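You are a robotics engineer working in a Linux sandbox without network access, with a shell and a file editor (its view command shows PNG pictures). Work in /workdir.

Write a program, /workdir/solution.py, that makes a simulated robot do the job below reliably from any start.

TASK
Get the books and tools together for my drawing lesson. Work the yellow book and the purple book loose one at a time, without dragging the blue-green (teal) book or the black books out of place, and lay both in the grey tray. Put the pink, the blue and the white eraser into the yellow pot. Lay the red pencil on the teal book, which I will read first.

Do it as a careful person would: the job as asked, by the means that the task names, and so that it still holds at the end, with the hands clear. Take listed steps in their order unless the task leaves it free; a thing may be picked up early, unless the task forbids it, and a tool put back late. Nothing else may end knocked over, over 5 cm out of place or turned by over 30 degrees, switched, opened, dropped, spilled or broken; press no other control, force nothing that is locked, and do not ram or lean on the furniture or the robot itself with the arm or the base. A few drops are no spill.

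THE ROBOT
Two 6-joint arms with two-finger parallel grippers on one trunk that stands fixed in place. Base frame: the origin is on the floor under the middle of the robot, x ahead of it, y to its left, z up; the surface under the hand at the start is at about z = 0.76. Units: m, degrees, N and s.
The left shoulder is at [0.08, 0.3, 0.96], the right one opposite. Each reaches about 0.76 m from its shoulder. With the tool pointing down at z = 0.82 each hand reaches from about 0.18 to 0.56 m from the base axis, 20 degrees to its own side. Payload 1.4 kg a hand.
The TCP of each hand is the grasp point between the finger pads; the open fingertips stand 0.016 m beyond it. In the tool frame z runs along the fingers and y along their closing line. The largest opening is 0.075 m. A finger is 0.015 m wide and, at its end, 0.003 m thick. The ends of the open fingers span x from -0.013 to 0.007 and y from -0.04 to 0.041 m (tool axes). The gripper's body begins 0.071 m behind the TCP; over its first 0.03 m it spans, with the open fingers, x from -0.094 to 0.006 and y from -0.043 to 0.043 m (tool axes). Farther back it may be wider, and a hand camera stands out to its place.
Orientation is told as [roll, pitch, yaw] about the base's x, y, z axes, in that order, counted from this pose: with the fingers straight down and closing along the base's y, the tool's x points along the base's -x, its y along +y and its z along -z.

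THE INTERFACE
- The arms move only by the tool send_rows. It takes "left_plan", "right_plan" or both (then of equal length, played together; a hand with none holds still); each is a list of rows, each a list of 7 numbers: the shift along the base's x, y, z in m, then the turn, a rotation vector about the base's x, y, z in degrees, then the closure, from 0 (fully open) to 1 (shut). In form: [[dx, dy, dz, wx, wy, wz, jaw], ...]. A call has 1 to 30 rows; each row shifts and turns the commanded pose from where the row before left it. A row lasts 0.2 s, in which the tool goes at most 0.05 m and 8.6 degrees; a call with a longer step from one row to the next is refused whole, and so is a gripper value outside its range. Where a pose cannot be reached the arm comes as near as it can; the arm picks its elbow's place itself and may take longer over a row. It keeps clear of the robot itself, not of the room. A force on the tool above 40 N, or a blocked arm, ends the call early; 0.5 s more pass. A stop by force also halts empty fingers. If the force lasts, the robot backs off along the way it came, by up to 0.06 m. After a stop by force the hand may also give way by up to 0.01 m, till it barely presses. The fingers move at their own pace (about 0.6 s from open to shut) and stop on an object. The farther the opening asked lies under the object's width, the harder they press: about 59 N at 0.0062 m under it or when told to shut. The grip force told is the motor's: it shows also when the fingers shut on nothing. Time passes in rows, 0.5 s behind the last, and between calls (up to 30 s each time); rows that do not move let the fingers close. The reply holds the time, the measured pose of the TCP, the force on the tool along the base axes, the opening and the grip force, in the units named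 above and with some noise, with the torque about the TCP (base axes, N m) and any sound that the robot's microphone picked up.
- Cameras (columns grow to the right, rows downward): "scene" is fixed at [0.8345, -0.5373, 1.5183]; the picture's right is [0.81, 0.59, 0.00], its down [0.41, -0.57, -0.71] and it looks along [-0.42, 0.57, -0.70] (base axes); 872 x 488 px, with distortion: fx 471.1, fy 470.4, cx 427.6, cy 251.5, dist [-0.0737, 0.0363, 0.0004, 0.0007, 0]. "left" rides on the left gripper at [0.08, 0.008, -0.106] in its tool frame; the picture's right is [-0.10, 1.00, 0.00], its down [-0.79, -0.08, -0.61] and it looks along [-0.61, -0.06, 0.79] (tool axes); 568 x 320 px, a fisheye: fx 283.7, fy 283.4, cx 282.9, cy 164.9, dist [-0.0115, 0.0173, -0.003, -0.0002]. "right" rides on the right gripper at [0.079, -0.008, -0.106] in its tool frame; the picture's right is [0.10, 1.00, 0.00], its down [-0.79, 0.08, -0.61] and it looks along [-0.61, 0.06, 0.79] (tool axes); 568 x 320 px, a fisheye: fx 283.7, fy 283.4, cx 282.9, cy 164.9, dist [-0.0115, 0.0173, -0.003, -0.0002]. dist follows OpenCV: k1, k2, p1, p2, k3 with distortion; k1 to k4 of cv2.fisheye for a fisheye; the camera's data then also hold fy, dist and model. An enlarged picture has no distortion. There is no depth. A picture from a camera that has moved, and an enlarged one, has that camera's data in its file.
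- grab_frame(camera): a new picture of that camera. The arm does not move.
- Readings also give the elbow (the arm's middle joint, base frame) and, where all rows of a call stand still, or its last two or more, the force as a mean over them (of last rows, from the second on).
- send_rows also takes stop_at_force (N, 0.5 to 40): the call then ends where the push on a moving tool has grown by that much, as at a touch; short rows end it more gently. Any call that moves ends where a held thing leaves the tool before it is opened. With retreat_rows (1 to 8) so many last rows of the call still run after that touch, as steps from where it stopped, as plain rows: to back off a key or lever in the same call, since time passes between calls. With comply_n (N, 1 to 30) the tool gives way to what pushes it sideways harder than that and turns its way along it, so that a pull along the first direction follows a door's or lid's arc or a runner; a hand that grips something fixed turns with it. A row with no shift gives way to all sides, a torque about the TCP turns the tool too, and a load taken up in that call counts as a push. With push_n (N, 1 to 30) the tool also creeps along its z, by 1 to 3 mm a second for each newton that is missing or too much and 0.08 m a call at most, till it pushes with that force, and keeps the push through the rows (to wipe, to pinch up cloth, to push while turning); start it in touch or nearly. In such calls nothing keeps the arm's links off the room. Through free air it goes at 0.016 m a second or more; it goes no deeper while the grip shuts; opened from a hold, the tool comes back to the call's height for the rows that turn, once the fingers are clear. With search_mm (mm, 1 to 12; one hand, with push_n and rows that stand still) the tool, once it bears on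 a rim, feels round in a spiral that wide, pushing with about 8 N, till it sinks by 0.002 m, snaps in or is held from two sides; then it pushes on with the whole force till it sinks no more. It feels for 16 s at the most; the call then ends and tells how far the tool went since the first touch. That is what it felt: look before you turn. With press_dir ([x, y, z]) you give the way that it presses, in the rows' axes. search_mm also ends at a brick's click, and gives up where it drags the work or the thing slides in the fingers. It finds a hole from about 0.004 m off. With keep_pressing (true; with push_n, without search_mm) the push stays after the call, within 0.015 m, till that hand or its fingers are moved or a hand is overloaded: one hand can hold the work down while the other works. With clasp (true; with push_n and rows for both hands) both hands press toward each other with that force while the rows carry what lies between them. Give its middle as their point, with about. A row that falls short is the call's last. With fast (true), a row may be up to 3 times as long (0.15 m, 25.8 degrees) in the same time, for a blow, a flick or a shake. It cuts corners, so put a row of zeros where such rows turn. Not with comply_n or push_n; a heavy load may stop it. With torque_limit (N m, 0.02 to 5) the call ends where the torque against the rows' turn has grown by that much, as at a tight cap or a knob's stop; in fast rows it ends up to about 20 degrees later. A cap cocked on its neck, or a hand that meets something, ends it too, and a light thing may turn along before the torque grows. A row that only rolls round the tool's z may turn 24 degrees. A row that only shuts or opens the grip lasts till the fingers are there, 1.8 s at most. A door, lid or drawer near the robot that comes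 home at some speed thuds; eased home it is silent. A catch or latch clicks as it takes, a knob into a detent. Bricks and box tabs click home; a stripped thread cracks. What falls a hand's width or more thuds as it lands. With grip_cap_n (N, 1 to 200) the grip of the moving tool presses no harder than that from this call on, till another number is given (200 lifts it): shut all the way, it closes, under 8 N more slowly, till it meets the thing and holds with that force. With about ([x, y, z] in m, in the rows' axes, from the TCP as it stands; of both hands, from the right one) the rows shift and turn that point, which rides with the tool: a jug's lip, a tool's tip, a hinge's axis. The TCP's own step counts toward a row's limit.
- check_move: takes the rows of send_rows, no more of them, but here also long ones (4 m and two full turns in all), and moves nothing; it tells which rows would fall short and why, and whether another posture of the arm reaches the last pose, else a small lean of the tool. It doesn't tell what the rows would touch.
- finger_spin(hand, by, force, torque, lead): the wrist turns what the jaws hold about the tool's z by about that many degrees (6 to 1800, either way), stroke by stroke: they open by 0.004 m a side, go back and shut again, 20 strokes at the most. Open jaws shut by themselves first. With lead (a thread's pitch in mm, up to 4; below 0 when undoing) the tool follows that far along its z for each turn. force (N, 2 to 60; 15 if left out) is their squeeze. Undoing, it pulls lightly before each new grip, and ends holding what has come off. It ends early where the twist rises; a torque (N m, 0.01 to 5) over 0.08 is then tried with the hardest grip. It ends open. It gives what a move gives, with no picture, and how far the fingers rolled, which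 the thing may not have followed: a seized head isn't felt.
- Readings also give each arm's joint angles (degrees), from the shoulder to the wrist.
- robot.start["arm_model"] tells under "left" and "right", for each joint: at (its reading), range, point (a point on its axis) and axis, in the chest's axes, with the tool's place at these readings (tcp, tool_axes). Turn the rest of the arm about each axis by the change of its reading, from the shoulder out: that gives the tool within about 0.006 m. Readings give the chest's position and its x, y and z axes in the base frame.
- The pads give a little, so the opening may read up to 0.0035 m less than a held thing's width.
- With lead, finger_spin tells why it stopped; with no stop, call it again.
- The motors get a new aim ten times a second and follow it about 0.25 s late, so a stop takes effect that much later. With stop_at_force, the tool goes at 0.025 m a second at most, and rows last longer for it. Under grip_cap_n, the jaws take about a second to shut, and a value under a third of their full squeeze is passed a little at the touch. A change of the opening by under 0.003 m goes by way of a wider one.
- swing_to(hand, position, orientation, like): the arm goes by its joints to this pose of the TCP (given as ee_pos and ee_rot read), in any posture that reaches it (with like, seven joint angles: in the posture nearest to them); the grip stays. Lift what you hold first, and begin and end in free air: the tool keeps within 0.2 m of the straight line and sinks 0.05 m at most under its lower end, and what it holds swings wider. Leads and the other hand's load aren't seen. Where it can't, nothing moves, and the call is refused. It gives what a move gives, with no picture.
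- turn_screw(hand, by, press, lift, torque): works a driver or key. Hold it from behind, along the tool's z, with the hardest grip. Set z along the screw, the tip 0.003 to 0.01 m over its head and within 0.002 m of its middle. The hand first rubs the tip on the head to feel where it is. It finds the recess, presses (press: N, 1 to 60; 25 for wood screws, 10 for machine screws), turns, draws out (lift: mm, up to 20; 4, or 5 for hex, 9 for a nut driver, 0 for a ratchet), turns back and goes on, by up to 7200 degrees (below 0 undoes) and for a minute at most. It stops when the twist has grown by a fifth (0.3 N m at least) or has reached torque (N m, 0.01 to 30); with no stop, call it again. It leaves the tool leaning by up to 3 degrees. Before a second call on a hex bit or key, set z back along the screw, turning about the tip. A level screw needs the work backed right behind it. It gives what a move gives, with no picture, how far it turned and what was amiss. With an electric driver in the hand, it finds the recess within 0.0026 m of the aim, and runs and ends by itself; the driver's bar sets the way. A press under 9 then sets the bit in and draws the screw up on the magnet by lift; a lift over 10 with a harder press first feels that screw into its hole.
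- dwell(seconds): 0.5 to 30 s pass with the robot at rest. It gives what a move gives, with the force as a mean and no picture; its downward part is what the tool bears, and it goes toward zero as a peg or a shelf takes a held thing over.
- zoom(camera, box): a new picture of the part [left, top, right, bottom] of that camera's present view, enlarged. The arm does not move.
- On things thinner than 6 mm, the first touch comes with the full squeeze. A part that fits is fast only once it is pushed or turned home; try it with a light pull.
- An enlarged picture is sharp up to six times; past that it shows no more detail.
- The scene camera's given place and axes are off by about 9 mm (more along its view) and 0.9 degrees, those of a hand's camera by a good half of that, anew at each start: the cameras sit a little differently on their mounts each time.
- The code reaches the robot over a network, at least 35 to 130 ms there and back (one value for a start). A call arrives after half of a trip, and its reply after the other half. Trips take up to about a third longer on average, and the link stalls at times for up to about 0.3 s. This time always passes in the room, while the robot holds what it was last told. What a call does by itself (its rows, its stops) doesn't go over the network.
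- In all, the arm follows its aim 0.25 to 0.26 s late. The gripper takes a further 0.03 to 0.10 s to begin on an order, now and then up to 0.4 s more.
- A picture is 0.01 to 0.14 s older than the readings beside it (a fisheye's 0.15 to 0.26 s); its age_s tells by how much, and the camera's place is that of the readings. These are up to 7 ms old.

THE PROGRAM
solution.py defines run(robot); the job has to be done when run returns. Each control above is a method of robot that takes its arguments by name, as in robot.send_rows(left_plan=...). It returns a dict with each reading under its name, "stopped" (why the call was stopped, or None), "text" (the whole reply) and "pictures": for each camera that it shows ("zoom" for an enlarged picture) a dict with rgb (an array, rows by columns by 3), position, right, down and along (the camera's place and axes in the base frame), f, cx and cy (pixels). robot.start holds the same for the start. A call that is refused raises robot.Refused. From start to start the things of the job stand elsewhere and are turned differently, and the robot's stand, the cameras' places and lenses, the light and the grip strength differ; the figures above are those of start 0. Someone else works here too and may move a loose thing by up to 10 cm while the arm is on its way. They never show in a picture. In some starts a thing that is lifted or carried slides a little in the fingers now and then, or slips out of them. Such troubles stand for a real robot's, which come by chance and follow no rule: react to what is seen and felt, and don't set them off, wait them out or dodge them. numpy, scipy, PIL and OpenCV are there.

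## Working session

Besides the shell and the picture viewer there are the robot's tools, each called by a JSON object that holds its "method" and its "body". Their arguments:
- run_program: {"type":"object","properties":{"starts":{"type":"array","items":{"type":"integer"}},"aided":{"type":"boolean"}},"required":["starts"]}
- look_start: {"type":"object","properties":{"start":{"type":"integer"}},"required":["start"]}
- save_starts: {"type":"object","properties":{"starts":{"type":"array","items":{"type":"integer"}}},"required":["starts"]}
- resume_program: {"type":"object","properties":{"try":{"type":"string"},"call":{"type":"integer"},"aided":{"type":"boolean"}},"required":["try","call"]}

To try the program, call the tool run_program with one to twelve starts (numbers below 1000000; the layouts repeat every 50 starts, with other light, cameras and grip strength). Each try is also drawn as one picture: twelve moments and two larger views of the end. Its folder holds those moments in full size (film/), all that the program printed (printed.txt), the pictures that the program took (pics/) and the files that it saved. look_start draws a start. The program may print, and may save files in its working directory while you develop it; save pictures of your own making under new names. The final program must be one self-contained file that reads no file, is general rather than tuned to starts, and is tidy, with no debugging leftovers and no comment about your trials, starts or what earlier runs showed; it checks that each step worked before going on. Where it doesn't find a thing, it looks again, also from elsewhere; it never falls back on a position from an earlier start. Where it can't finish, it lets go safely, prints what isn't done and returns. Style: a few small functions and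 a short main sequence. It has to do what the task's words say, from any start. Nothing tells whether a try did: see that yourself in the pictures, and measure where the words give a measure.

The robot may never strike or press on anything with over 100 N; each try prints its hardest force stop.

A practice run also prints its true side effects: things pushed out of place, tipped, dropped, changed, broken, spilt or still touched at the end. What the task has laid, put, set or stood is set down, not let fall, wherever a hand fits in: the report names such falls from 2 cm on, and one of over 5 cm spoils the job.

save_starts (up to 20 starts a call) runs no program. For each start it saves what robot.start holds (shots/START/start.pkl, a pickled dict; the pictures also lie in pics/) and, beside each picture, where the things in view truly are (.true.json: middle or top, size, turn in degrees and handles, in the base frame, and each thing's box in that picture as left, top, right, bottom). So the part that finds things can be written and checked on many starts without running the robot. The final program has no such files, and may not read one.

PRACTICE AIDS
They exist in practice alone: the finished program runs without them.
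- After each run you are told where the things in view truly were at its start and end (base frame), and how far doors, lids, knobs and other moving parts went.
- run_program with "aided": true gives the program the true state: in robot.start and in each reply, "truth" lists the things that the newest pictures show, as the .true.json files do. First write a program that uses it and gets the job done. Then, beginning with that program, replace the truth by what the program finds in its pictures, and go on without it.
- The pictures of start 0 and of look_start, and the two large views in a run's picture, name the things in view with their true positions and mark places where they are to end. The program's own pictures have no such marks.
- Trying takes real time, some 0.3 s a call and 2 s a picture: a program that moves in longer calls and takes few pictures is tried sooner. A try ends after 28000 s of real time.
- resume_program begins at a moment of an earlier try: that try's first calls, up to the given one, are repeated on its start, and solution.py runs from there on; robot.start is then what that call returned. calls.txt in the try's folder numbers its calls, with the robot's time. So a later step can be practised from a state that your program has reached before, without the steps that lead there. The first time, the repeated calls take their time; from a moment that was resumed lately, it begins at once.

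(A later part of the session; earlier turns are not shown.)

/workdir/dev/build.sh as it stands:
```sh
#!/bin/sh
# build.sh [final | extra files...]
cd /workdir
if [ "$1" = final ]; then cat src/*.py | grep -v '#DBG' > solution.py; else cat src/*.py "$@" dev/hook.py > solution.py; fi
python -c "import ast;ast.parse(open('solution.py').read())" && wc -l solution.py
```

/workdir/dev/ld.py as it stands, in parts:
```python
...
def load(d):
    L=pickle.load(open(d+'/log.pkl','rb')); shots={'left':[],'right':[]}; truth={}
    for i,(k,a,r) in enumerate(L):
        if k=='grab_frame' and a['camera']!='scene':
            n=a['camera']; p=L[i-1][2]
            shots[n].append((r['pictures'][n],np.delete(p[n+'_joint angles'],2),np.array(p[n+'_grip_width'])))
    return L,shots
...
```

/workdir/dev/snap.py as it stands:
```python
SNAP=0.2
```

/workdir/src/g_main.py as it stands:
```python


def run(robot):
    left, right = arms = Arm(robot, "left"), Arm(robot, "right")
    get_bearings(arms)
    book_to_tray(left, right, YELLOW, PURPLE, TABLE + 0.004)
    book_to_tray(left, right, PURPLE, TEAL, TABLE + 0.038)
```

```bash
cd /workdir; head -75 runs/013_start5/printed.txt | grep -v settle; ls runs/013_start5
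```

```text
left [-0.5  0.6 -0.5  1.1 -3.3  0.5] [ 4.5 -9.1 -8.8] [7.1 7.1 4.9]
right [ 0.1 -0.  -0.   0.5  0.   0.3] [10.8 -0.5 -6.2] [ 2.8 -0.4  3.3]
   [61] seen yellow book 0.64 [0.572 0.222 0.93 ] 90.0 err [2. 0. 0.]
   [61] seen tray 0.53 [ 0.616 -0.1    0.825] 89.5 err [-4.  0.  0.]
   [61] seen pot 0.50 [ 0.422 -0.201  0.86 ] -7.6 err [ 2. -3.  0.]
   [61] seen pink eraser 0.77 [0.397 0.082 0.773] 61.1 err [-4.  1.  0.]
   [61] seen blue eraser 0.79 [ 0.307 -0.242  0.771] 157.6 err [-3.  2.  0.]
   [61] seen white eraser 0.82 [ 0.397 -0.284  0.772] 58.2 err [-3.  1.  0.]
   [61] seen red pencil 0.55 [ 0.315 -0.05   0.767] 71.4 err [-5. -5.  0.]
   [67] seen yellow book 0.64 [0.568 0.22  0.93 ] 90.0 err [-2. -2.  0.]
   [75] at edge rows 1 w 0.0614 f [-1.9, -1.9, 1.7] | yellow book [0.569, 0.226, 0.913] [0.896, 0.93]
   [77] gripped rows 2 w 0.0355 f [-3.4, -3.9, 2.5]
   [79] lifted rows 8 w 0.0352 f [3.1, 4.9, -8.1] | yellow book [0.57, 0.226, 0.915] [0.896, 0.934]
   [82] slid rows 1 w 0.0349 f [6.8, 8.1, -9.2] | yellow book [0.544, 0.22, 0.916] [0.896, 0.935]
   [86] let go rows 4 w 0.0621 f [3.1, 2.4, -1.3] | yellow book [0.543, 0.22, 0.913] [0.896, 0.93]
   [93] seen yellow book 0.71 [0.542 0.218 0.93 ] 88.0 err [-1. -2.  0.]
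   [99] at edge rows 1 w 0.0621 f [-2.1, -3.8, 2.4]
   [101] gripped rows 2 w 0.0355 f [0.9, 2.1, 0.3] | yellow book [0.546, 0.221, 0.919] [0.896, 0.942]
   [103] tilted rows 8 w 0.0346 f [3.6, 5.2, -7.7] | yellow book [0.545, 0.219, 0.924] [0.896, 0.952]
   [105] down rows 17 w 0.0339 f [-5.4, 0.2, -2.4] | yellow book [0.633, -0.099, 0.824] [0.764, 0.885]
   [107] lower [-0.001 -0.006 -0.016] rows 3 w 0.0432 f [-5.2, 0.0, -2.1] | yellow book [0.639, -0.096, 0.824] [0.764, 0.883]
   [109] lower [ 0.    -0.004 -0.012] rows 3 w 0.0544 f [-7.6, -0.4, -1.0] | yellow book [0.644, -0.096, 0.815] [0.764, 0.867]
   [111] lower [ 0.003 -0.006 -0.008] rows 4 w 0.0698 f [-6.3, -0.5, -1.2] | yellow book [0.646, -0.095, 0.802] [0.764, 0.841]
   [113] lower [ 0.004 -0.004  0.001] rows 3 w 0.0742 f [1.4, 2.0, -5.1] | yellow book [0.643, -0.096, 0.791] [0.764, 0.819]
   [115] lower [-0.004 -0.004 -0.005] rows 4 w 0.0739 f [5.4, 2.8, -3.2] | yellow book [0.651, -0.096, 0.781] [0.764, 0.798]
   [117] lower [ 0.    -0.001  0.006] rows 4 w 0.0739 f [6.2, -0.7, -2.5]
   [119] out rows 4 w 0.0480 f [-2.4, -0.6, -2.8]
   [126] seen yellow book 0.70 [ 0.64  -0.096  0.798] 90.0 err [-11.   0.   0.]
   [132] seen purple book 0.76 [0.59  0.22  0.896] 90.0 err [ 0. -2.  0.]
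   [139] at edge rows 1 w 0.0624 f [-5.9, -6.9, 4.0]
   [141] gripped rows 2 w 0.0355 f [-3.8, -4.0, 1.1]
   [143] lifted rows 8 w 0.0349 f [3.0, 3.7, -8.8] | purple book [0.591, 0.222, 0.882] [0.862, 0.902]
   [148] slid rows 1 w 0.0346 f [4.0, 1.6, -4.7] | purple book [0.564, 0.217, 0.883] [0.862, 0.904]
   [152] let go rows 4 w 0.0618 f [3.9, 5.5, -3.0] | purple book [0.562, 0.216, 0.879] [0.862, 0.896]
   [159] seen purple book 0.75 [0.562 0.214 0.896] 90.0 err [-0. -2.  0.]
   [169] at edge rows 1 w 0.0614 f [-5.1, -5.9, 1.8]
   [171] gripped rows 2 w 0.0349 f [-2.6, -1.9, 1.8] | purple book [0.567, 0.218, 0.885] [0.862, 0.909]
   [173] tilted rows 8 w 0.0346 f [5.2, 6.4, -7.8] | purple book [0.565, 0.215, 0.89] [0.862, 0.919]
   [175] down rows 16 w 0.0339 f [-3.4, -0.5, -3.6] | purple book [0.632, -0.098, 0.859] [0.798, 0.919]
   [177] lower [-0.001 -0.003 -0.017] rows 3 w 0.0432 f [-6.5, -2.0, -1.7] | purple book [0.638, -0.096, 0.859] [0.798, 0.919]
   [179] lower [-0.001 -0.002 -0.014] rows 3 w 0.0541 f [-7.6, -1.9, -2.2] | purple book [0.644, -0.095, 0.85] [0.798, 0.903]
   [181] lower [ 0.005 -0.005 -0.007] rows 4 w 0.0698 f [-9.0, -0.6, -1.3] | purple book [0.644, -0.093, 0.836] [0.798, 0.875]
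   [183] lower [ 0.003 -0.003 -0.001] rows 3 w 0.0739 f [-5.9, 0.0, -2.0] | purple book [0.641, -0.094, 0.829] [0.798, 0.86]
   [185] lower [ 0.003 -0.001  0.004] rows 4 w 0.0739 f [4.1, 0.6, -1.6] | purple book [0.641, -0.096, 0.815] [0.798, 0.832]
   [187] lower [-0.001  0.     0.005] rows 4 w 0.0739 f [6.2, 1.6, -1.9]
   [189] out rows 4 w 0.0480 f [-1.4, -0.6, -4.7]
   [196] seen purple book 0.73 [ 0.642 -0.098  0.832] 91.9 err [ 1. -2.  0.]
calls.txt
film
film.png
log.pkl
pics
printed.txt
snaps0.png
snaps1.png
solution.py
```

View /workdir/runs/013_start5/snaps0.png

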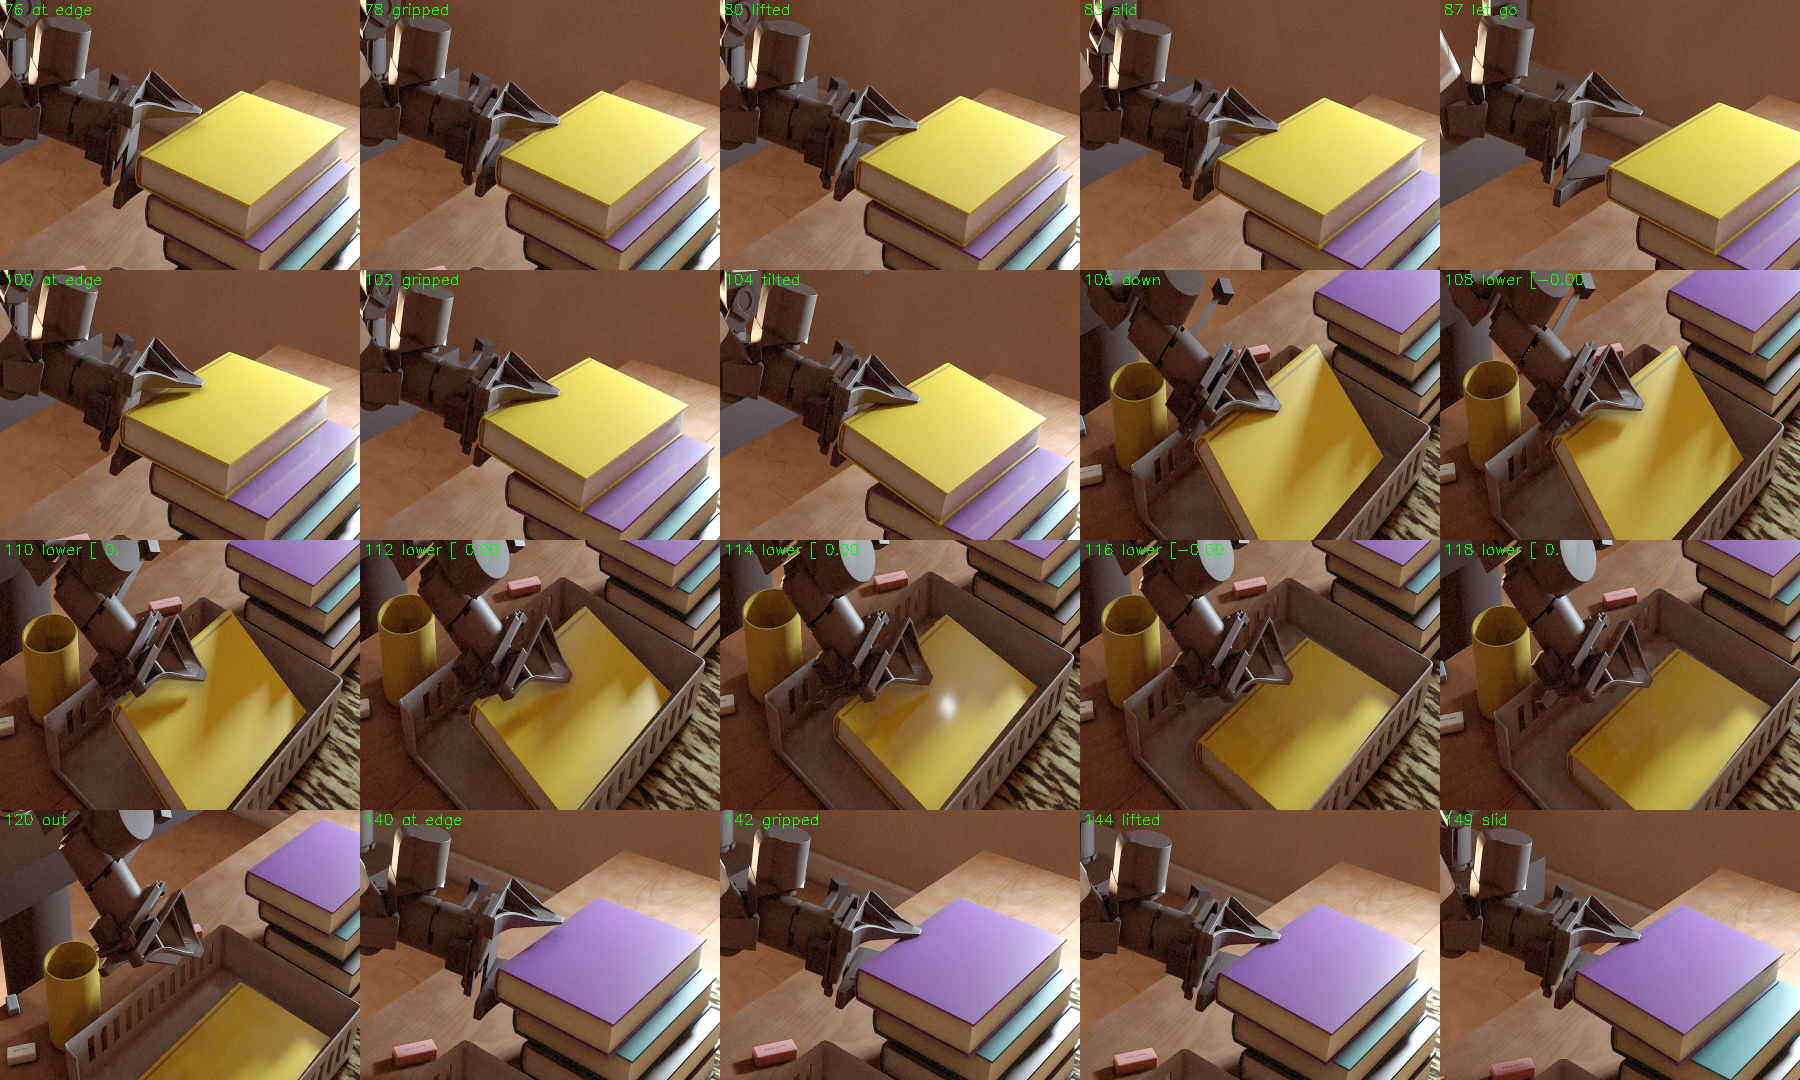

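```bash
cd /workdir && cat > dev/moves.py <<'E'
import sys,pickle,numpy as np
L=[l for l in pickle.load(open(sys.argv[1]+'/log.pkl','rb')) if l[0]!='note']; last={}
lo,hi=(int(sys.argv[2]),int(sys.argv[3])) if len(sys.argv)>3 else (0,9999)
for i,(k,a,r) in enumerate(L):
    o=''
    for t in r.get('truth',[]):
        S=last.setdefault(t['name'],[])
        if not any(np.abs(np.subtract(t['centre'],c)).max()<.0015 for c in S):
            if S and (t['name']!='book' or len(S)>=5): o+=' %s %s %s'%(t['name'],t['centre'],t.get('foot_top_z'))
            S.append(t['centre'])
    if lo<=i<=hi and (o or len(sys.argv)>4): print(i,k,r.get('t'),'L',r.get('left_ee_pos'),'R',r.get('right_ee_pos'),r.get('right_ee_rot'),r.get('right_grip_width'),o)
E
python dev/moves.py runs/013_start5 66 76 v;  python dev/moves.py runs/013_start5 0 76
```

```text
66 dwell 100.7 L [0.4551, 0.2463, 1.1236] R [0.2014, -0.5221, 0.9935] [-0.3, -6.2, -55.2] 0.0749 
67 grab_frame None L None R None None None 
68 send_rows 105.0 L [0.1884, 0.5212, 0.9878] R [0.2013, -0.522, 0.9935] [-0.3, -6.2, -55.2] 0.0749 
69 send_rows 111.7 L [0.1883, 0.521, 0.9876] R [0.4897, 0.1619, 0.9809] [79.0, -6.2, -73.8] 0.0637  book [0.569, 0.226, 0.913] [0.896, 0.93]
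70 send_rows 113.3 L [0.1883, 0.521, 0.9876] R [0.4353, 0.2169, 0.9358] [83.7, 3.5, -70.2] 0.0614 
71 send_rows 114.3 L [0.1883, 0.5209, 0.9876] R [0.4598, 0.2163, 0.9297] [83.9, 3.9, -70.2] 0.0614 
72 send_rows 115.1 L [0.1883, 0.5209, 0.9876] R [0.4603, 0.2163, 0.9227] [83.5, 3.6, -70.2] 0.0614 
73 send_rows 115.9 L [0.1883, 0.5209, 0.9876] R [0.4613, 0.2173, 0.9253] [83.8, 3.8, -70.2] 0.0614 
74 send_rows 117.4 L [0.1883, 0.5209, 0.9875] R [0.4863, 0.217, 0.9265] [84.0, 4.0, -70.2] 0.0614 
75 send_rows 118.2 L [0.1882, 0.5208, 0.9875] R [0.4888, 0.2174, 0.9204] [83.7, 3.8, -70.3] 0.0614 
76 zoom None L None R None None None 
37 send_rows 46.0 L [0.2007, 0.5202, 0.9924] R [0.4769, -0.2823, 1.0071] [-12.3, -9.8, 65.6] 0.0  colour pencil [0.85, -0.25, 0.764] [0.76, 0.767]
69 send_rows 111.7 L [0.1883, 0.521, 0.9876] R [0.4897, 0.1619, 0.9809] [79.0, -6.2, -73.8] 0.0637  book [0.569, 0.226, 0.913] [0.896, 0.93]
```

{"method": "run_program", "body": {"starts": [22,8], "aided": true}}

```text
start 22: the program ran to its end; ended at 320 s after 254 calls; force stops 0; side effects: none; picture: runs/014_start22/film.png
truly, at the start (base frame, m): book middle [0.57, 0.222, 0.913], turned 5.0 degrees; drawing tray middle [0.677, -0.044, 0.792], turned 92.0 degrees; book middle [0.59, 0.222, 0.879], turned 5.0 degrees; big eraser middle [0.421, 0.084, 0.766], turned 167.0 degrees; pencil pot middle [0.357, -0.173, 0.81], turned -139.0 degrees; eraser middle [0.428, -0.356, 0.766], turned -160.0 degrees; small eraser middle [0.372, -0.354, 0.765], turned -130.0 degrees; two B pencil middle [0.419, 0.014, 0.764], turned -6.0 degrees; book middle [0.61, 0.23, 0.845], turned 5.0 degrees; book middle [0.63, 0.226, 0.811], turned 5.0 degrees; book middle [0.63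, 0.23, 0.777], turned 5.0 degrees; hard pencil middle [0.65, -0.35, 0.764], turned -8.0 degrees; soft pencil middle [0.645, -0.385, 0.764], turned 3.0 degrees; shavings drawer middle [0.716, -0.515, 0.781], slid to 0.0 (shut 0.0, open 0.05); sharpener crank middle [0.72, -0.584, 0.819], turned to 0.0 degrees (shut 0.0, open 360.0)
truly, at the end (base frame, m): book middle [0.711, -0.05, 0.781], turned -109.0 degrees; drawing tray middle [0.686, -0.057, 0.792], turned 91.0 degrees; book middle [0.709, -0.041, 0.815], turned -119.0 degrees; big eraser middle [0.421, 0.084, 0.766], turned 167.0 degrees; pencil pot middle [0.357, -0.173, 0.81], turned -139.0 degrees; eraser middle [0.428, -0.356, 0.766], turned -160.0 degrees; small eraser middle [0.372, -0.354, 0.765], turned -130.0 degrees; two B pencil middle [0.419, 0.014, 0.764], turned -6.0 degrees; book middle [0.61, 0.23, 0.845], turned 13.0 degrees; hard pencil middle [0.65, -0.35, 0.764], turned -8.0 degrees; book middle [0.63, 0.226, 0.811], turned 14.0 degrees; soft pencil middle [0.645, -0.385, 0.764], turned 3.0 degrees; book middle [0.63, 0.23, 0.777], turned 15.0 degrees; colour pencil middle [0.85, -0.25, 0.764], turned -2.0 degrees; colour pencil middle [0.84, -0.285, 0.764], turned 1.0 degrees
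truly, parts that move: shavings drawer slides from 0 (shut) to 50 (open) mm: 0 at the start, 0 to 0 on the way, 0 at the end; sharpener crank turns from 0 (shut) to 360 (open) degrees: 0 at the start, 0 to 0 on the way, 0 at the end; eraser drawer slides from 0 (shut) to 320 (open) mm: 0 at the start, 0 to 0 on the way, 0 at the end; instrument drawer slides from 0 (shut) to 320 (open) mm: 0 at the start, 0 to 0 on the way, 0 at the end; lamp head turns from -25 (shut) to 20 (open) degrees: 0 at the start, 0 to 0 on the way, 0 at the end; lamp switch turns from -10 (shut) to 10 (open) degrees: 10 at the start, 10 to 10 on the way, 10 at the end; pencil drawer slides from 0 (shut) to 320 (open) mm: 0 at the start, 0 to 0 on the way, 0 at the end
3.3  2.1  2.3]
      settle [-0.   1.2  1.6]
   [181] slid rows 1 w 0.0350 f [4.9, 3.7, -8.0] | purple book [0.564, 0.215, 0.882] [0.862, 0.902]
   [185] let go rows 4 w 0.0619 f [1.6, 1.4, -2.3] | purple book [0.563, 0.215, 0.879] [0.862, 0.896]
   [192] seen purple book 0.75 [0.56  0.214 0.896] 90.0 err [-3. -1.  0.]
      settle [ 2.1 -1.1 -7.7]
      settle [0.8 0.9 1.4]
      settle [ 2.   0.7 -6.8]
      settle [-0.9 -0.5 -7.1]
      settle [-0.2  0.3  2.7]
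      settle [-0.2  0.3  2.7]
   [200] at edge rows 1 w 0.0619 f [-2.2, -2.8, 1.6] | purple book [0.567, 0.218, 0.879] [0.862, 0.896]
   [202] gripped rows 2 w 0.0360 f [-2.6, -2.1, 0.9]
   [204] lifted rows 8 w 0.0347 f [2.8, 2.7, -8.6] | purple book [0.568, 0.217, 0.884] [0.862, 0.905]
      settle [ 3.9 -5.  -4.5]
      settle [ 3.1 -4.2 -4.5]
      settle [ 3.2 -4.5 -3.7]
      settle [-0.6 -1.7 -5.5]
   [209] slid rows 1 w 0.0343 f [-2.6, 1.3, -0.7] | purple book [0.569, 0.161, 0.886] [0.86, 0.913]
   [213] let go rows 5 w 0.0622 f [2.3, 2.1, -3.3] | purple book [0.568, 0.162, 0.879] [0.862, 0.896]
   [220] seen purple book 0.76 [0.564 0.16  0.896] 64.7 err [-4. -2.  0.]
      settle [ 1.2  3.5 -4.2]
      settle [ 1.4 -0.8  2.1]
      settle [-0.9 -0.6  0.6]
      settle [-0.   3.1 -5. ]
      settle [ 0.2  0.3 -1. ]
   [227] at edge rows 1 w 0.0622 f [-8.8, -4.5, 3.9]
   [229] gripped rows 2 w 0.0377 f [-1.4, -1.3, 0.8] | purple book [0.569, 0.163, 0.882] [0.862, 0.902]
   [231] tilted rows 8 w 0.0343 f [6.2, 2.8, -8.0] | purple book [0.568, 0.163, 0.898] [0.862, 0.934]
   [233] down rows 16 w 0.0340 f [-1.9, -0.4, -4.6] | purple book [0.699, -0.042, 0.861] [0.798, 0.924] | yellow book [0.71, -0.05, 0.781] [0.764, 0.798]
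   [235] lower [ 0.002 -0.004 -0.01 ] rows 7 w 0.0527 f [-13.5, -3.8, -3.1] | purple book [0.705, -0.04, 0.854] [0.798, 0.911]
   [237] lower [ 0.004 -0.005 -0.01 ] rows 4 w 0.0639 f [-8.3, -2.0, -3.6] | purple book [0.705, -0.039, 0.846] [0.798, 0.893]
   [239] lower [ 0.005 -0.004 -0.006] rows 4 w 0.0728 f [-10.2, -2.8, -3.2] | purple book [0.707, -0.039, 0.833] [0.798, 0.868]
   [241] lower [-0.    -0.002 -0.003] rows 4 w 0.0724 f [1.0, 0.2, -2.3] | purple book [0.709, -0.041, 0.815] [0.798, 0.832]
   [243] lower [-0.006 -0.003 -0.005] rows 4 w 0.0751 f [2.8, 1.1, -1.8]
   [245] lower [-0.002  0.001  0.007] rows 4 w 0.0751 f [6.8, 2.7, -1.5]
   [247] out rows 5 w 0.0639 f [2.6, 0.7, -2.4]
   [254] seen purple book 0.82 [ 0.706 -0.042  0.832] 3.2 err [-3. -1.  0.]
cpu 25

start 8: the program crashed; ended at 121 s after 79 calls; force stops 0; side effects: book is still touched; picture: runs/014_start8/film.png
truly, at the start (base frame, m): book middle [0.62, 0.222, 0.913], turned 5.0 degrees; drawing tray middle [0.714, -0.07, 0.792], turned -87.0 degrees; book middle [0.64, 0.222, 0.879], turned 5.0 degrees; big eraser middle [0.459, -0.022, 0.766], turned -31.0 degrees; pencil pot middle [0.421, -0.154, 0.81], turned -30.0 degrees; eraser middle [0.45, -0.37, 0.766], turned 101.0 degrees; small eraser middle [0.393, -0.291, 0.765], turned -128.0 degrees; two B pencil middle [0.37, 0.025, 0.764], turned 51.0 degrees; book middle [0.66, 0.23, 0.845], turned 5.0 degrees; book middle [0.68, 0.226, 0.811], turned 5.0 degrees; book middle [0.68, 0.23, 0.777], turned 5.0 degrees; hard pencil middle [0.7, -0.35, 0.764], turned -8.0 degrees; soft pencil middle [0.695, -0.385, 0.764], turned 3.0 degrees; shavings drawer middle [0.766, -0.515, 0.781], slid to 0.0 (shut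 0.0, open 0.05)
truly, at the end (base frame, m): book middle [0.621, 0.222, 0.917], turned -180.0 degrees; drawing tray middle [0.714, -0.07, 0.792], turned -87.0 degrees; book middle [0.64, 0.222, 0.879], turned 3.0 degrees; big eraser middle [0.459, -0.022, 0.766], turned -31.0 degrees; pencil pot middle [0.421, -0.154, 0.81], turned -30.0 degrees; eraser middle [0.45, -0.37, 0.766], turned 101.0 degrees; small eraser middle [0.393, -0.291, 0.765], turned -128.0 degrees; two B pencil middle [0.37, 0.025, 0.764], turned 51.0 degrees; book middle [0.66, 0.23, 0.845], turned 3.0 degrees; book middle [0.68, 0.226, 0.811], turned 4.0 degrees; book middle [0.68, 0.23, 0.777], turned 4.0 degrees; long ruler middle [0.938, 0.16, 0.761], turned 88.0 degrees
truly, parts that move: shavings drawer slides from 0 (shut) to 50 (open) mm: 0 at the start, 0 to 0 on the way, 0 at the end; eraser drawer slides from 0 (shut) to 320 (open) mm: 0 at the start, 0 to 0 on the way, 0 at the end; instrument drawer slides from 0 (shut) to 320 (open) mm: 0 at the start, 0 to 0 on the way, 0 at the end; lamp switch turns from -10 (shut) to 10 (open) degrees: 10 at the start, 10 to 10 on the way, 10 at the end
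[-1.9  2.  -0.1] [-4.  -4.5 -0.8]
right [-0.7 -0.3  0.7  3.9 -2.1  1.5] [-3.2  1.8 -0. ] [22.9 -2.2 -0.1]
   [61] seen yellow book 0.60 [0.62  0.222 0.93 ] 90.0 err [0. 0. 0.]
   [61] seen tray 0.48 [ 0.704 -0.07   0.825] 2.7 err [-10.   0.   0.]
   [61] seen pot 0.60 [ 0.425 -0.155  0.86 ] -7.6 err [ 4. -1.  0.]
   [61] seen pink eraser 0.78 [ 0.456 -0.021  0.773] 150.2 err [-3.  1.  0.]
   [61] seen blue eraser 0.72 [ 0.389 -0.291  0.771] 52.5 err [-4. -0.  0.]
   [61] seen white eraser 0.81 [ 0.448 -0.369  0.772] 100.0 err [-2.  1.  0.]
   [61] seen red pencil 0.52 [0.366 0.025 0.767] 51.3 err [-4. -0.  0.]
   [67] seen yellow book 0.71 [0.62  0.224 0.93 ] 90.0 err [0. 2. 0.]
      settle [ 1.1  1.6 -7.1]
      settle [0.4 0.2 0.9]
      settle [ 1.6  0.6 -8.4]
      settle [0.2 1.3 4.1]
      settle [-0.2 -0.8 -1.8]
   [75] at edge rows 1 w 0.0628 f [-2.9, -5.1, 0.1]
   [77] gripped rows 2 w 0.0357 f [-2.9, -3.8, 1.4]
  ! 79 send_rows ['stopped in row 8 (right hand): the arm was blocked; the commanded pose is now the measured one']
cpu 20
Traceback (most recent call last):
  File "solution.py", line 646, in run
    try: _run(PROXY)
         ~~~~^^^^^^^
  File "solution.py", line 593, in run
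    book_to_tray(left, right, YELLOW, PURPLE, TABLE + 0.004)
    ~~~~~~~~~~~~^^^^^^^^^^^^^^^^^^^^^^^^^^^^^^^^^^^^^^^^^^^^
  File "solution.py", line 584, in book_to_tray
    edge = work_loose(left, right, book, below)
  File "solution.py", line 540, in work_loose
    slide_book(right, spine, spine._replace(middle=spine.middle - 0.03 * along(spine.heading)), PINCH)
    ~~~~~~~~~~^^^^^^^^^^^^^^^^^^^^^^^^^^^^^^^^^^^^^^^^^^^^^^^^^^^^^^^^^^^^^^^^^^^^^^^^^^^^^^^^^^^^^^^^
  File "solution.py", line 527, in slide_book
    arm.go(edge.hold(depth, 8, 4, share=0.45), step=0.01)
    ~~~~~~^^^^^^^^^^^^^^^^^^^^^^^^^^^^^^^^^^^^^^^^^^^^^^^
  File "solution.py", line 206, in go
    self.play(path[i:i + 30], openings[i:i + 30], **options)
    ~~~~~~~~~^^^^^^^^^^^^^^^^^^^^^^^^^^^^^^^^^^^^^^^^^^^^^^^
  File "solution.py", line 188, in play
    raise Failed(f"the {self.name} arm was stopped: {self.reply['stopped'] or 'out of reach'}")
<run_path>.Failed: the right arm was stopped: stopped in row 8 (right hand): the arm was blocked; the commanded pose is now the measured one
```

```bash
cd /workdir && cat > dev/lag.py <<'E'
import sys,pickle,numpy as np
from scipy.spatial.transform import Rotation as Ro
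np.set_printoptions(precision=3,suppress=True,linewidth=200)
for d in sys.argv[1:]:
    L=[l for l in pickle.load(open(d+'/log.pkl','rb')) if l[0]!='note'];h='right'
    g=lambda r:(np.array(r[h+'_ee_pos']),Ro.from_euler('xyz',r[h+'_ee_rot'],degrees=True))
    p,R=g(L[0][2]);m0,M0=p,R
    for i,(k,a,r) in enumerate(L):
        if k=='send_rows' and h+'_plan' in a:
            p0,R0=p,R
            for row in a[h+'_plan']: p=p+row[:3];R=Ro.from_rotvec(row[3:6],degrees=True)*R
            m,M=g(r);n=np.linalg.norm
            if n(p-m)>.04: print(d[-7:],i,'rows',len(a[h+'_plan']),'err %.3f %.1f'%(n(p-m),np.degrees((R*M.inv()).magnitude())),'before %.3f'%n(p0-m0),'cmd moved %.3f %.1f'%(n(p-p0),np.degrees((R*R0.inv()).magnitude())),'meas moved %.3f %.1f'%(n(m-m0),np.degrees((M*M0.inv()).magnitude())),r[h+'_contact_force'],'BLOCKED' if r['stopped'] else '')
            m0,M0=m,M
            if r['stopped']: p,R=m,M
E
python dev/lag.py runs/013_start5 runs/014_start22 runs/014_start8; grep -v settle runs/014_start22/printed.txt | sed -n 10,45p
```

```text
_start5 79 rows 8 err 0.059 8.6 before 0.007 cmd moved 0.074 9.6 meas moved 0.008 0.3 [3.1, 4.9, -8.1] 
_start5 81 rows 4 err 0.056 8.7 before 0.059 cmd moved 0.030 0.5 meas moved 0.023 0.7 [6.2, 7.3, -7.4] 
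_start5 82 rows 1 err 0.055 8.7 before 0.056 cmd moved 0.007 0.1 meas moved 0.007 0.1 [6.8, 8.1, -9.2] 
_start5 103 rows 8 err 0.059 8.7 before 0.022 cmd moved 0.094 9.3 meas moved 0.014 2.7 [3.6, 5.2, -7.7] 
_start5 105 rows 17 err 0.049 8.0 before 0.059 cmd moved 0.352 22.2 meas moved 0.345 24.6 [-5.4, 0.2, -2.4] 
_start5 143 rows 8 err 0.059 8.7 before 0.007 cmd moved 0.075 9.7 meas moved 0.009 0.2 [3.0, 3.7, -8.8] 
_start5 145 rows 4 err 0.055 8.9 before 0.059 cmd moved 0.030 0.5 meas moved 0.024 0.5 [7.1, 6.6, -7.6] 
_start5 146 rows 1 err 0.056 8.9 before 0.055 cmd moved 0.007 0.1 meas moved 0.005 0.4 [2.2, -0.9, -4.0] 
_start5 147 rows 1 err 0.056 8.9 before 0.056 cmd moved 0.003 0.1 meas moved 0.002 0.3 [4.0, 3.1, -6.2] 
_start5 148 rows 1 err 0.056 8.9 before 0.056 cmd moved 0.002 0.0 meas moved 0.002 0.2 [4.0, 1.6, -4.7] 
_start5 173 rows 8 err 0.061 8.6 before 0.019 cmd moved 0.092 9.3 meas moved 0.013 2.6 [5.2, 6.4, -7.8] 
_start5 175 rows 16 err 0.049 7.9 before 0.061 cmd moved 0.329 22.4 meas moved 0.325 24.6 [-3.4, -0.5, -3.6] 
start22 81 rows 8 err 0.063 8.6 before 0.007 cmd moved 0.075 9.6 meas moved 0.005 0.4 [2.2, 3.5, -8.4] 
start22 83 rows 4 err 0.056 8.9 before 0.063 cmd moved 0.030 0.4 meas moved 0.025 0.8 [4.0, 5.2, -7.4] 
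start22 84 rows 1 err 0.056 8.9 before 0.056 cmd moved 0.006 0.1 meas moved 0.005 0.3 [6.1, 5.2, -8.0] 
start22 85 rows 1 err 0.057 9.0 before 0.056 cmd moved 0.002 0.0 meas moved 0.001 0.1 [3.2, 1.3, -4.8] 
start22 110 rows 9 err 0.052 7.8 before 0.018 cmd moved 0.084 9.4 meas moved 0.014 1.1 [0.0, -0.3, -4.9] 
start22 112 rows 6 err 0.042 9.9 before 0.052 cmd moved 0.031 30.6 meas moved 0.027 27.6 [-3.5, -7.5, -0.2] 
start22 138 rows 18 err 0.043 7.8 before 0.039 cmd moved 0.182 65.6 meas moved 0.171 63.8 [-2.7, 0.0, 0.9] 
start22 177 rows 8 err 0.063 8.9 before 0.005 cmd moved 0.074 9.6 meas moved 0.007 0.3 [4.1, 5.5, -8.9] 
start22 179 rows 4 err 0.060 8.9 before 0.063 cmd moved 0.030 0.4 meas moved 0.025 0.6 [5.3, 5.9, -6.7] 
start22 180 rows 1 err 0.061 9.0 before 0.060 cmd moved 0.006 0.1 meas moved 0.003 0.4 [5.5, 4.5, -7.7] 
start22 181 rows 1 err 0.063 9.0 before 0.061 cmd moved 0.004 0.0 meas moved 0.003 0.2 [4.9, 3.7, -8.0] 
start22 204 rows 8 err 0.055 7.9 before 0.012 cmd moved 0.078 9.4 meas moved 0.012 0.5 [2.8, 2.7, -8.6] 
start22 206 rows 6 err 0.045 10.2 before 0.055 cmd moved 0.031 30.6 meas moved 0.024 28.1 [-3.3, -6.4, -1.8] 
start22 207 rows 1 err 0.042 10.2 before 0.045 cmd moved 0.006 0.1 meas moved 0.001 0.0 [-0.7, 0.5, -1.9] 
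start22 208 rows 1 err 0.040 9.8 before 0.042 cmd moved 0.006 0.1 meas moved 0.001 0.4 [-1.8, 0.2, -1.0] 
start22 231 rows 8 err 0.040 5.5 before 0.013 cmd moved 0.086 5.2 meas moved 0.033 2.1 [6.2, 2.8, -8.0] 
start22 233 rows 16 err 0.053 9.3 before 0.040 cmd moved 0.151 64.3 meas moved 0.144 63.5 [-1.9, -0.4, -4.6] 
start22 235 rows 7 err 0.042 6.9 before 0.053 cmd moved 0.024 19.1 meas moved 0.012 16.8 [-13.5, -3.8, -3.1] 
start22 237 rows 4 err 0.041 7.3 before 0.042 cmd moved 0.017 6.4 meas moved 0.014 6.9 [-8.3, -2.0, -3.6] 
start22 239 rows 4 err 0.044 7.4 before 0.041 cmd moved 0.021 4.3 meas moved 0.023 4.5 [-10.2, -2.8, -3.2] 
_start8 79 rows 8 err 0.061 8.9 before 0.005 cmd moved 0.075 9.8 meas moved 0.009 0.5 [-0.3, -0.1, -0.2] BLOCKED
   [67] seen yellow book 0.63 [0.566 0.22  0.93 ] 90.0 err [-4. -2.  0.]
   [77] at edge rows 1 w 0.0626 f [-2.4, -2.0, 1.8] | yellow book [0.57, 0.225, 0.913] [0.896, 0.93]
   [79] gripped rows 2 w 0.0354 f [-1.0, -3.2, 2.5]
   [81] lifted rows 8 w 0.0354 f [2.2, 3.5, -8.4]
   [85] slid rows 1 w 0.0347 f [3.2, 1.3, -4.8] | yellow book [0.542, 0.219, 0.916] [0.896, 0.937]
   [89] let go rows 4 w 0.0619 f [3.0, 4.4, -3.1] | yellow book [0.542, 0.219, 0.913] [0.896, 0.93]
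   [96] seen yellow book 0.72 [0.54  0.216 0.93 ] 90.0 err [-2. -3.  0.]
   [106] at edge rows 1 w 0.0619 f [-2.1, 0.4, 2.8] | yellow book [0.546, 0.222, 0.913] [0.896, 0.93]
   [108] gripped rows 2 w 0.0360 f [-2.5, -1.3, 2.0]
   [110] lifted rows 9 w 0.0343 f [0.0, -0.3, -4.9] | yellow book [0.548, 0.221, 0.919] [0.896, 0.942]
   [115] slid rows 1 w 0.0343 f [-1.4, -0.9, -0.5] | yellow book [0.549, 0.164, 0.921] [0.892, 0.95]
   [119] let go rows 5 w 0.0622 f [-0.5, -2.7, -0.7] | yellow book [0.547, 0.165, 0.913] [0.896, 0.93]
   [126] seen yellow book 0.69 [0.544 0.162 0.93 ] 66.0 err [-3. -3.  0.]
   [132] at edge rows 1 w 0.0622 f [-2.8, -2.5, -0.2] | yellow book [0.594, 0.148, 0.913] [0.896, 0.93]
   [134] gripped rows 2 w 0.0350 f [2.6, 0.5, 0.5] | yellow book [0.596, 0.152, 0.922] [0.896, 0.948]
   [136] tilted rows 8 w 0.0343 f [-2.5, -0.5, -6.4] | yellow book [0.59, 0.149, 0.934] [0.896, 0.971]
   [138] down rows 18 w 0.0337 f [-2.7, 0.0, 0.9] | tray [0.679, -0.056, 0.792] [0.76, 0.825] | yellow book [0.705, -0.082, 0.835] [0.764, 0.907]
   [140] lower [-0.003 -0.002 -0.017] rows 7 w 0.0530 f [-6.5, -2.5, -2.2] | yellow book [0.714, -0.081, 0.829] [0.764, 0.894]
   [142] lower [ 0.002 -0.007 -0.013] rows 4 w 0.0639 f [-8.0, -2.3, -1.7] | yellow book [0.714, -0.079, 0.821] [0.764, 0.877]
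   [144] lower [-0.002 -0.013 -0.026] rows 4 w 0.0724 f [-9.9, -2.5, 0.0] | tray [0.686, -0.057, 0.792] [0.76, 0.825] | yellow book [0.719, -0.076, 0.818] [0.764, 0.872]
   [146] lower [-0.014 -0.012 -0.028] rows 4 w 0.0751 f [6.8, 3.3, -2.3]
   [148] lower [-0.009 -0.006 -0.013] rows 4 w 0.0751 f [2.8, 1.5, -1.7] | yellow book [0.717, -0.074, 0.816] [0.764, 0.868]
   [150] lower [ 0.001 -0.     0.006] rows 4 w 0.0751 f [-0.6, 0.2, -1.0] | yellow book [0.714, -0.074, 0.814] [0.764, 0.863]
   [152] out rows 5 w 0.0639 f [2.8, 1.2, -1.7]
   [159] seen yellow book 0.41 [ 0.708 -0.098  0.798] 136.0 err [ -6. -24. -65.]
   [165] seen purple book 0.77 [0.588 0.22  0.896] 90.0 err [-2. -2.  0.]
   [173] at edge rows 1 w 0.0619 f [-3.2, -4.3, 1.8]
   [175] gripped rows 2 w 0.0357 f [-1.8, -1.0, 0.6]
   [177] lifted rows 8 w 0.0354 f [4.1, 5.5, -8.9] | purple book [0.591, 0.222, 0.881] [0.862, 0.9]
   [181] slid rows 1 w 0.0350 f [4.9, 3.7, -8.0] | purple book [0.564, 0.215, 0.882] [0.862, 0.902]
   [185] let go rows 4 w 0.0619 f [1.6, 1.4, -2.3] | purple book [0.563, 0.215, 0.879] [0.862, 0.896]
   [192] seen purple book 0.75 [0.56  0.214 0.896] 90.0 err [-3. -1.  0.]
   [200] at edge rows 1 w 0.0619 f [-2.2, -2.8, 1.6] | purple book [0.567, 0.218, 0.879] [0.862, 0.896]
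   [202] gripped rows 2 w 0.0360 f [-2.6, -2.1, 0.9]
   [204] lifted rows 8 w 0.0347 f [2.8, 2.7, -8.6] | purple book [0.568, 0.217, 0.884] [0.862, 0.905]
   [209] slid rows 1 w 0.0343 f [-2.6, 1.3, -0.7] | purple book [0.569, 0.161, 0.886] [0.86, 0.913]
```

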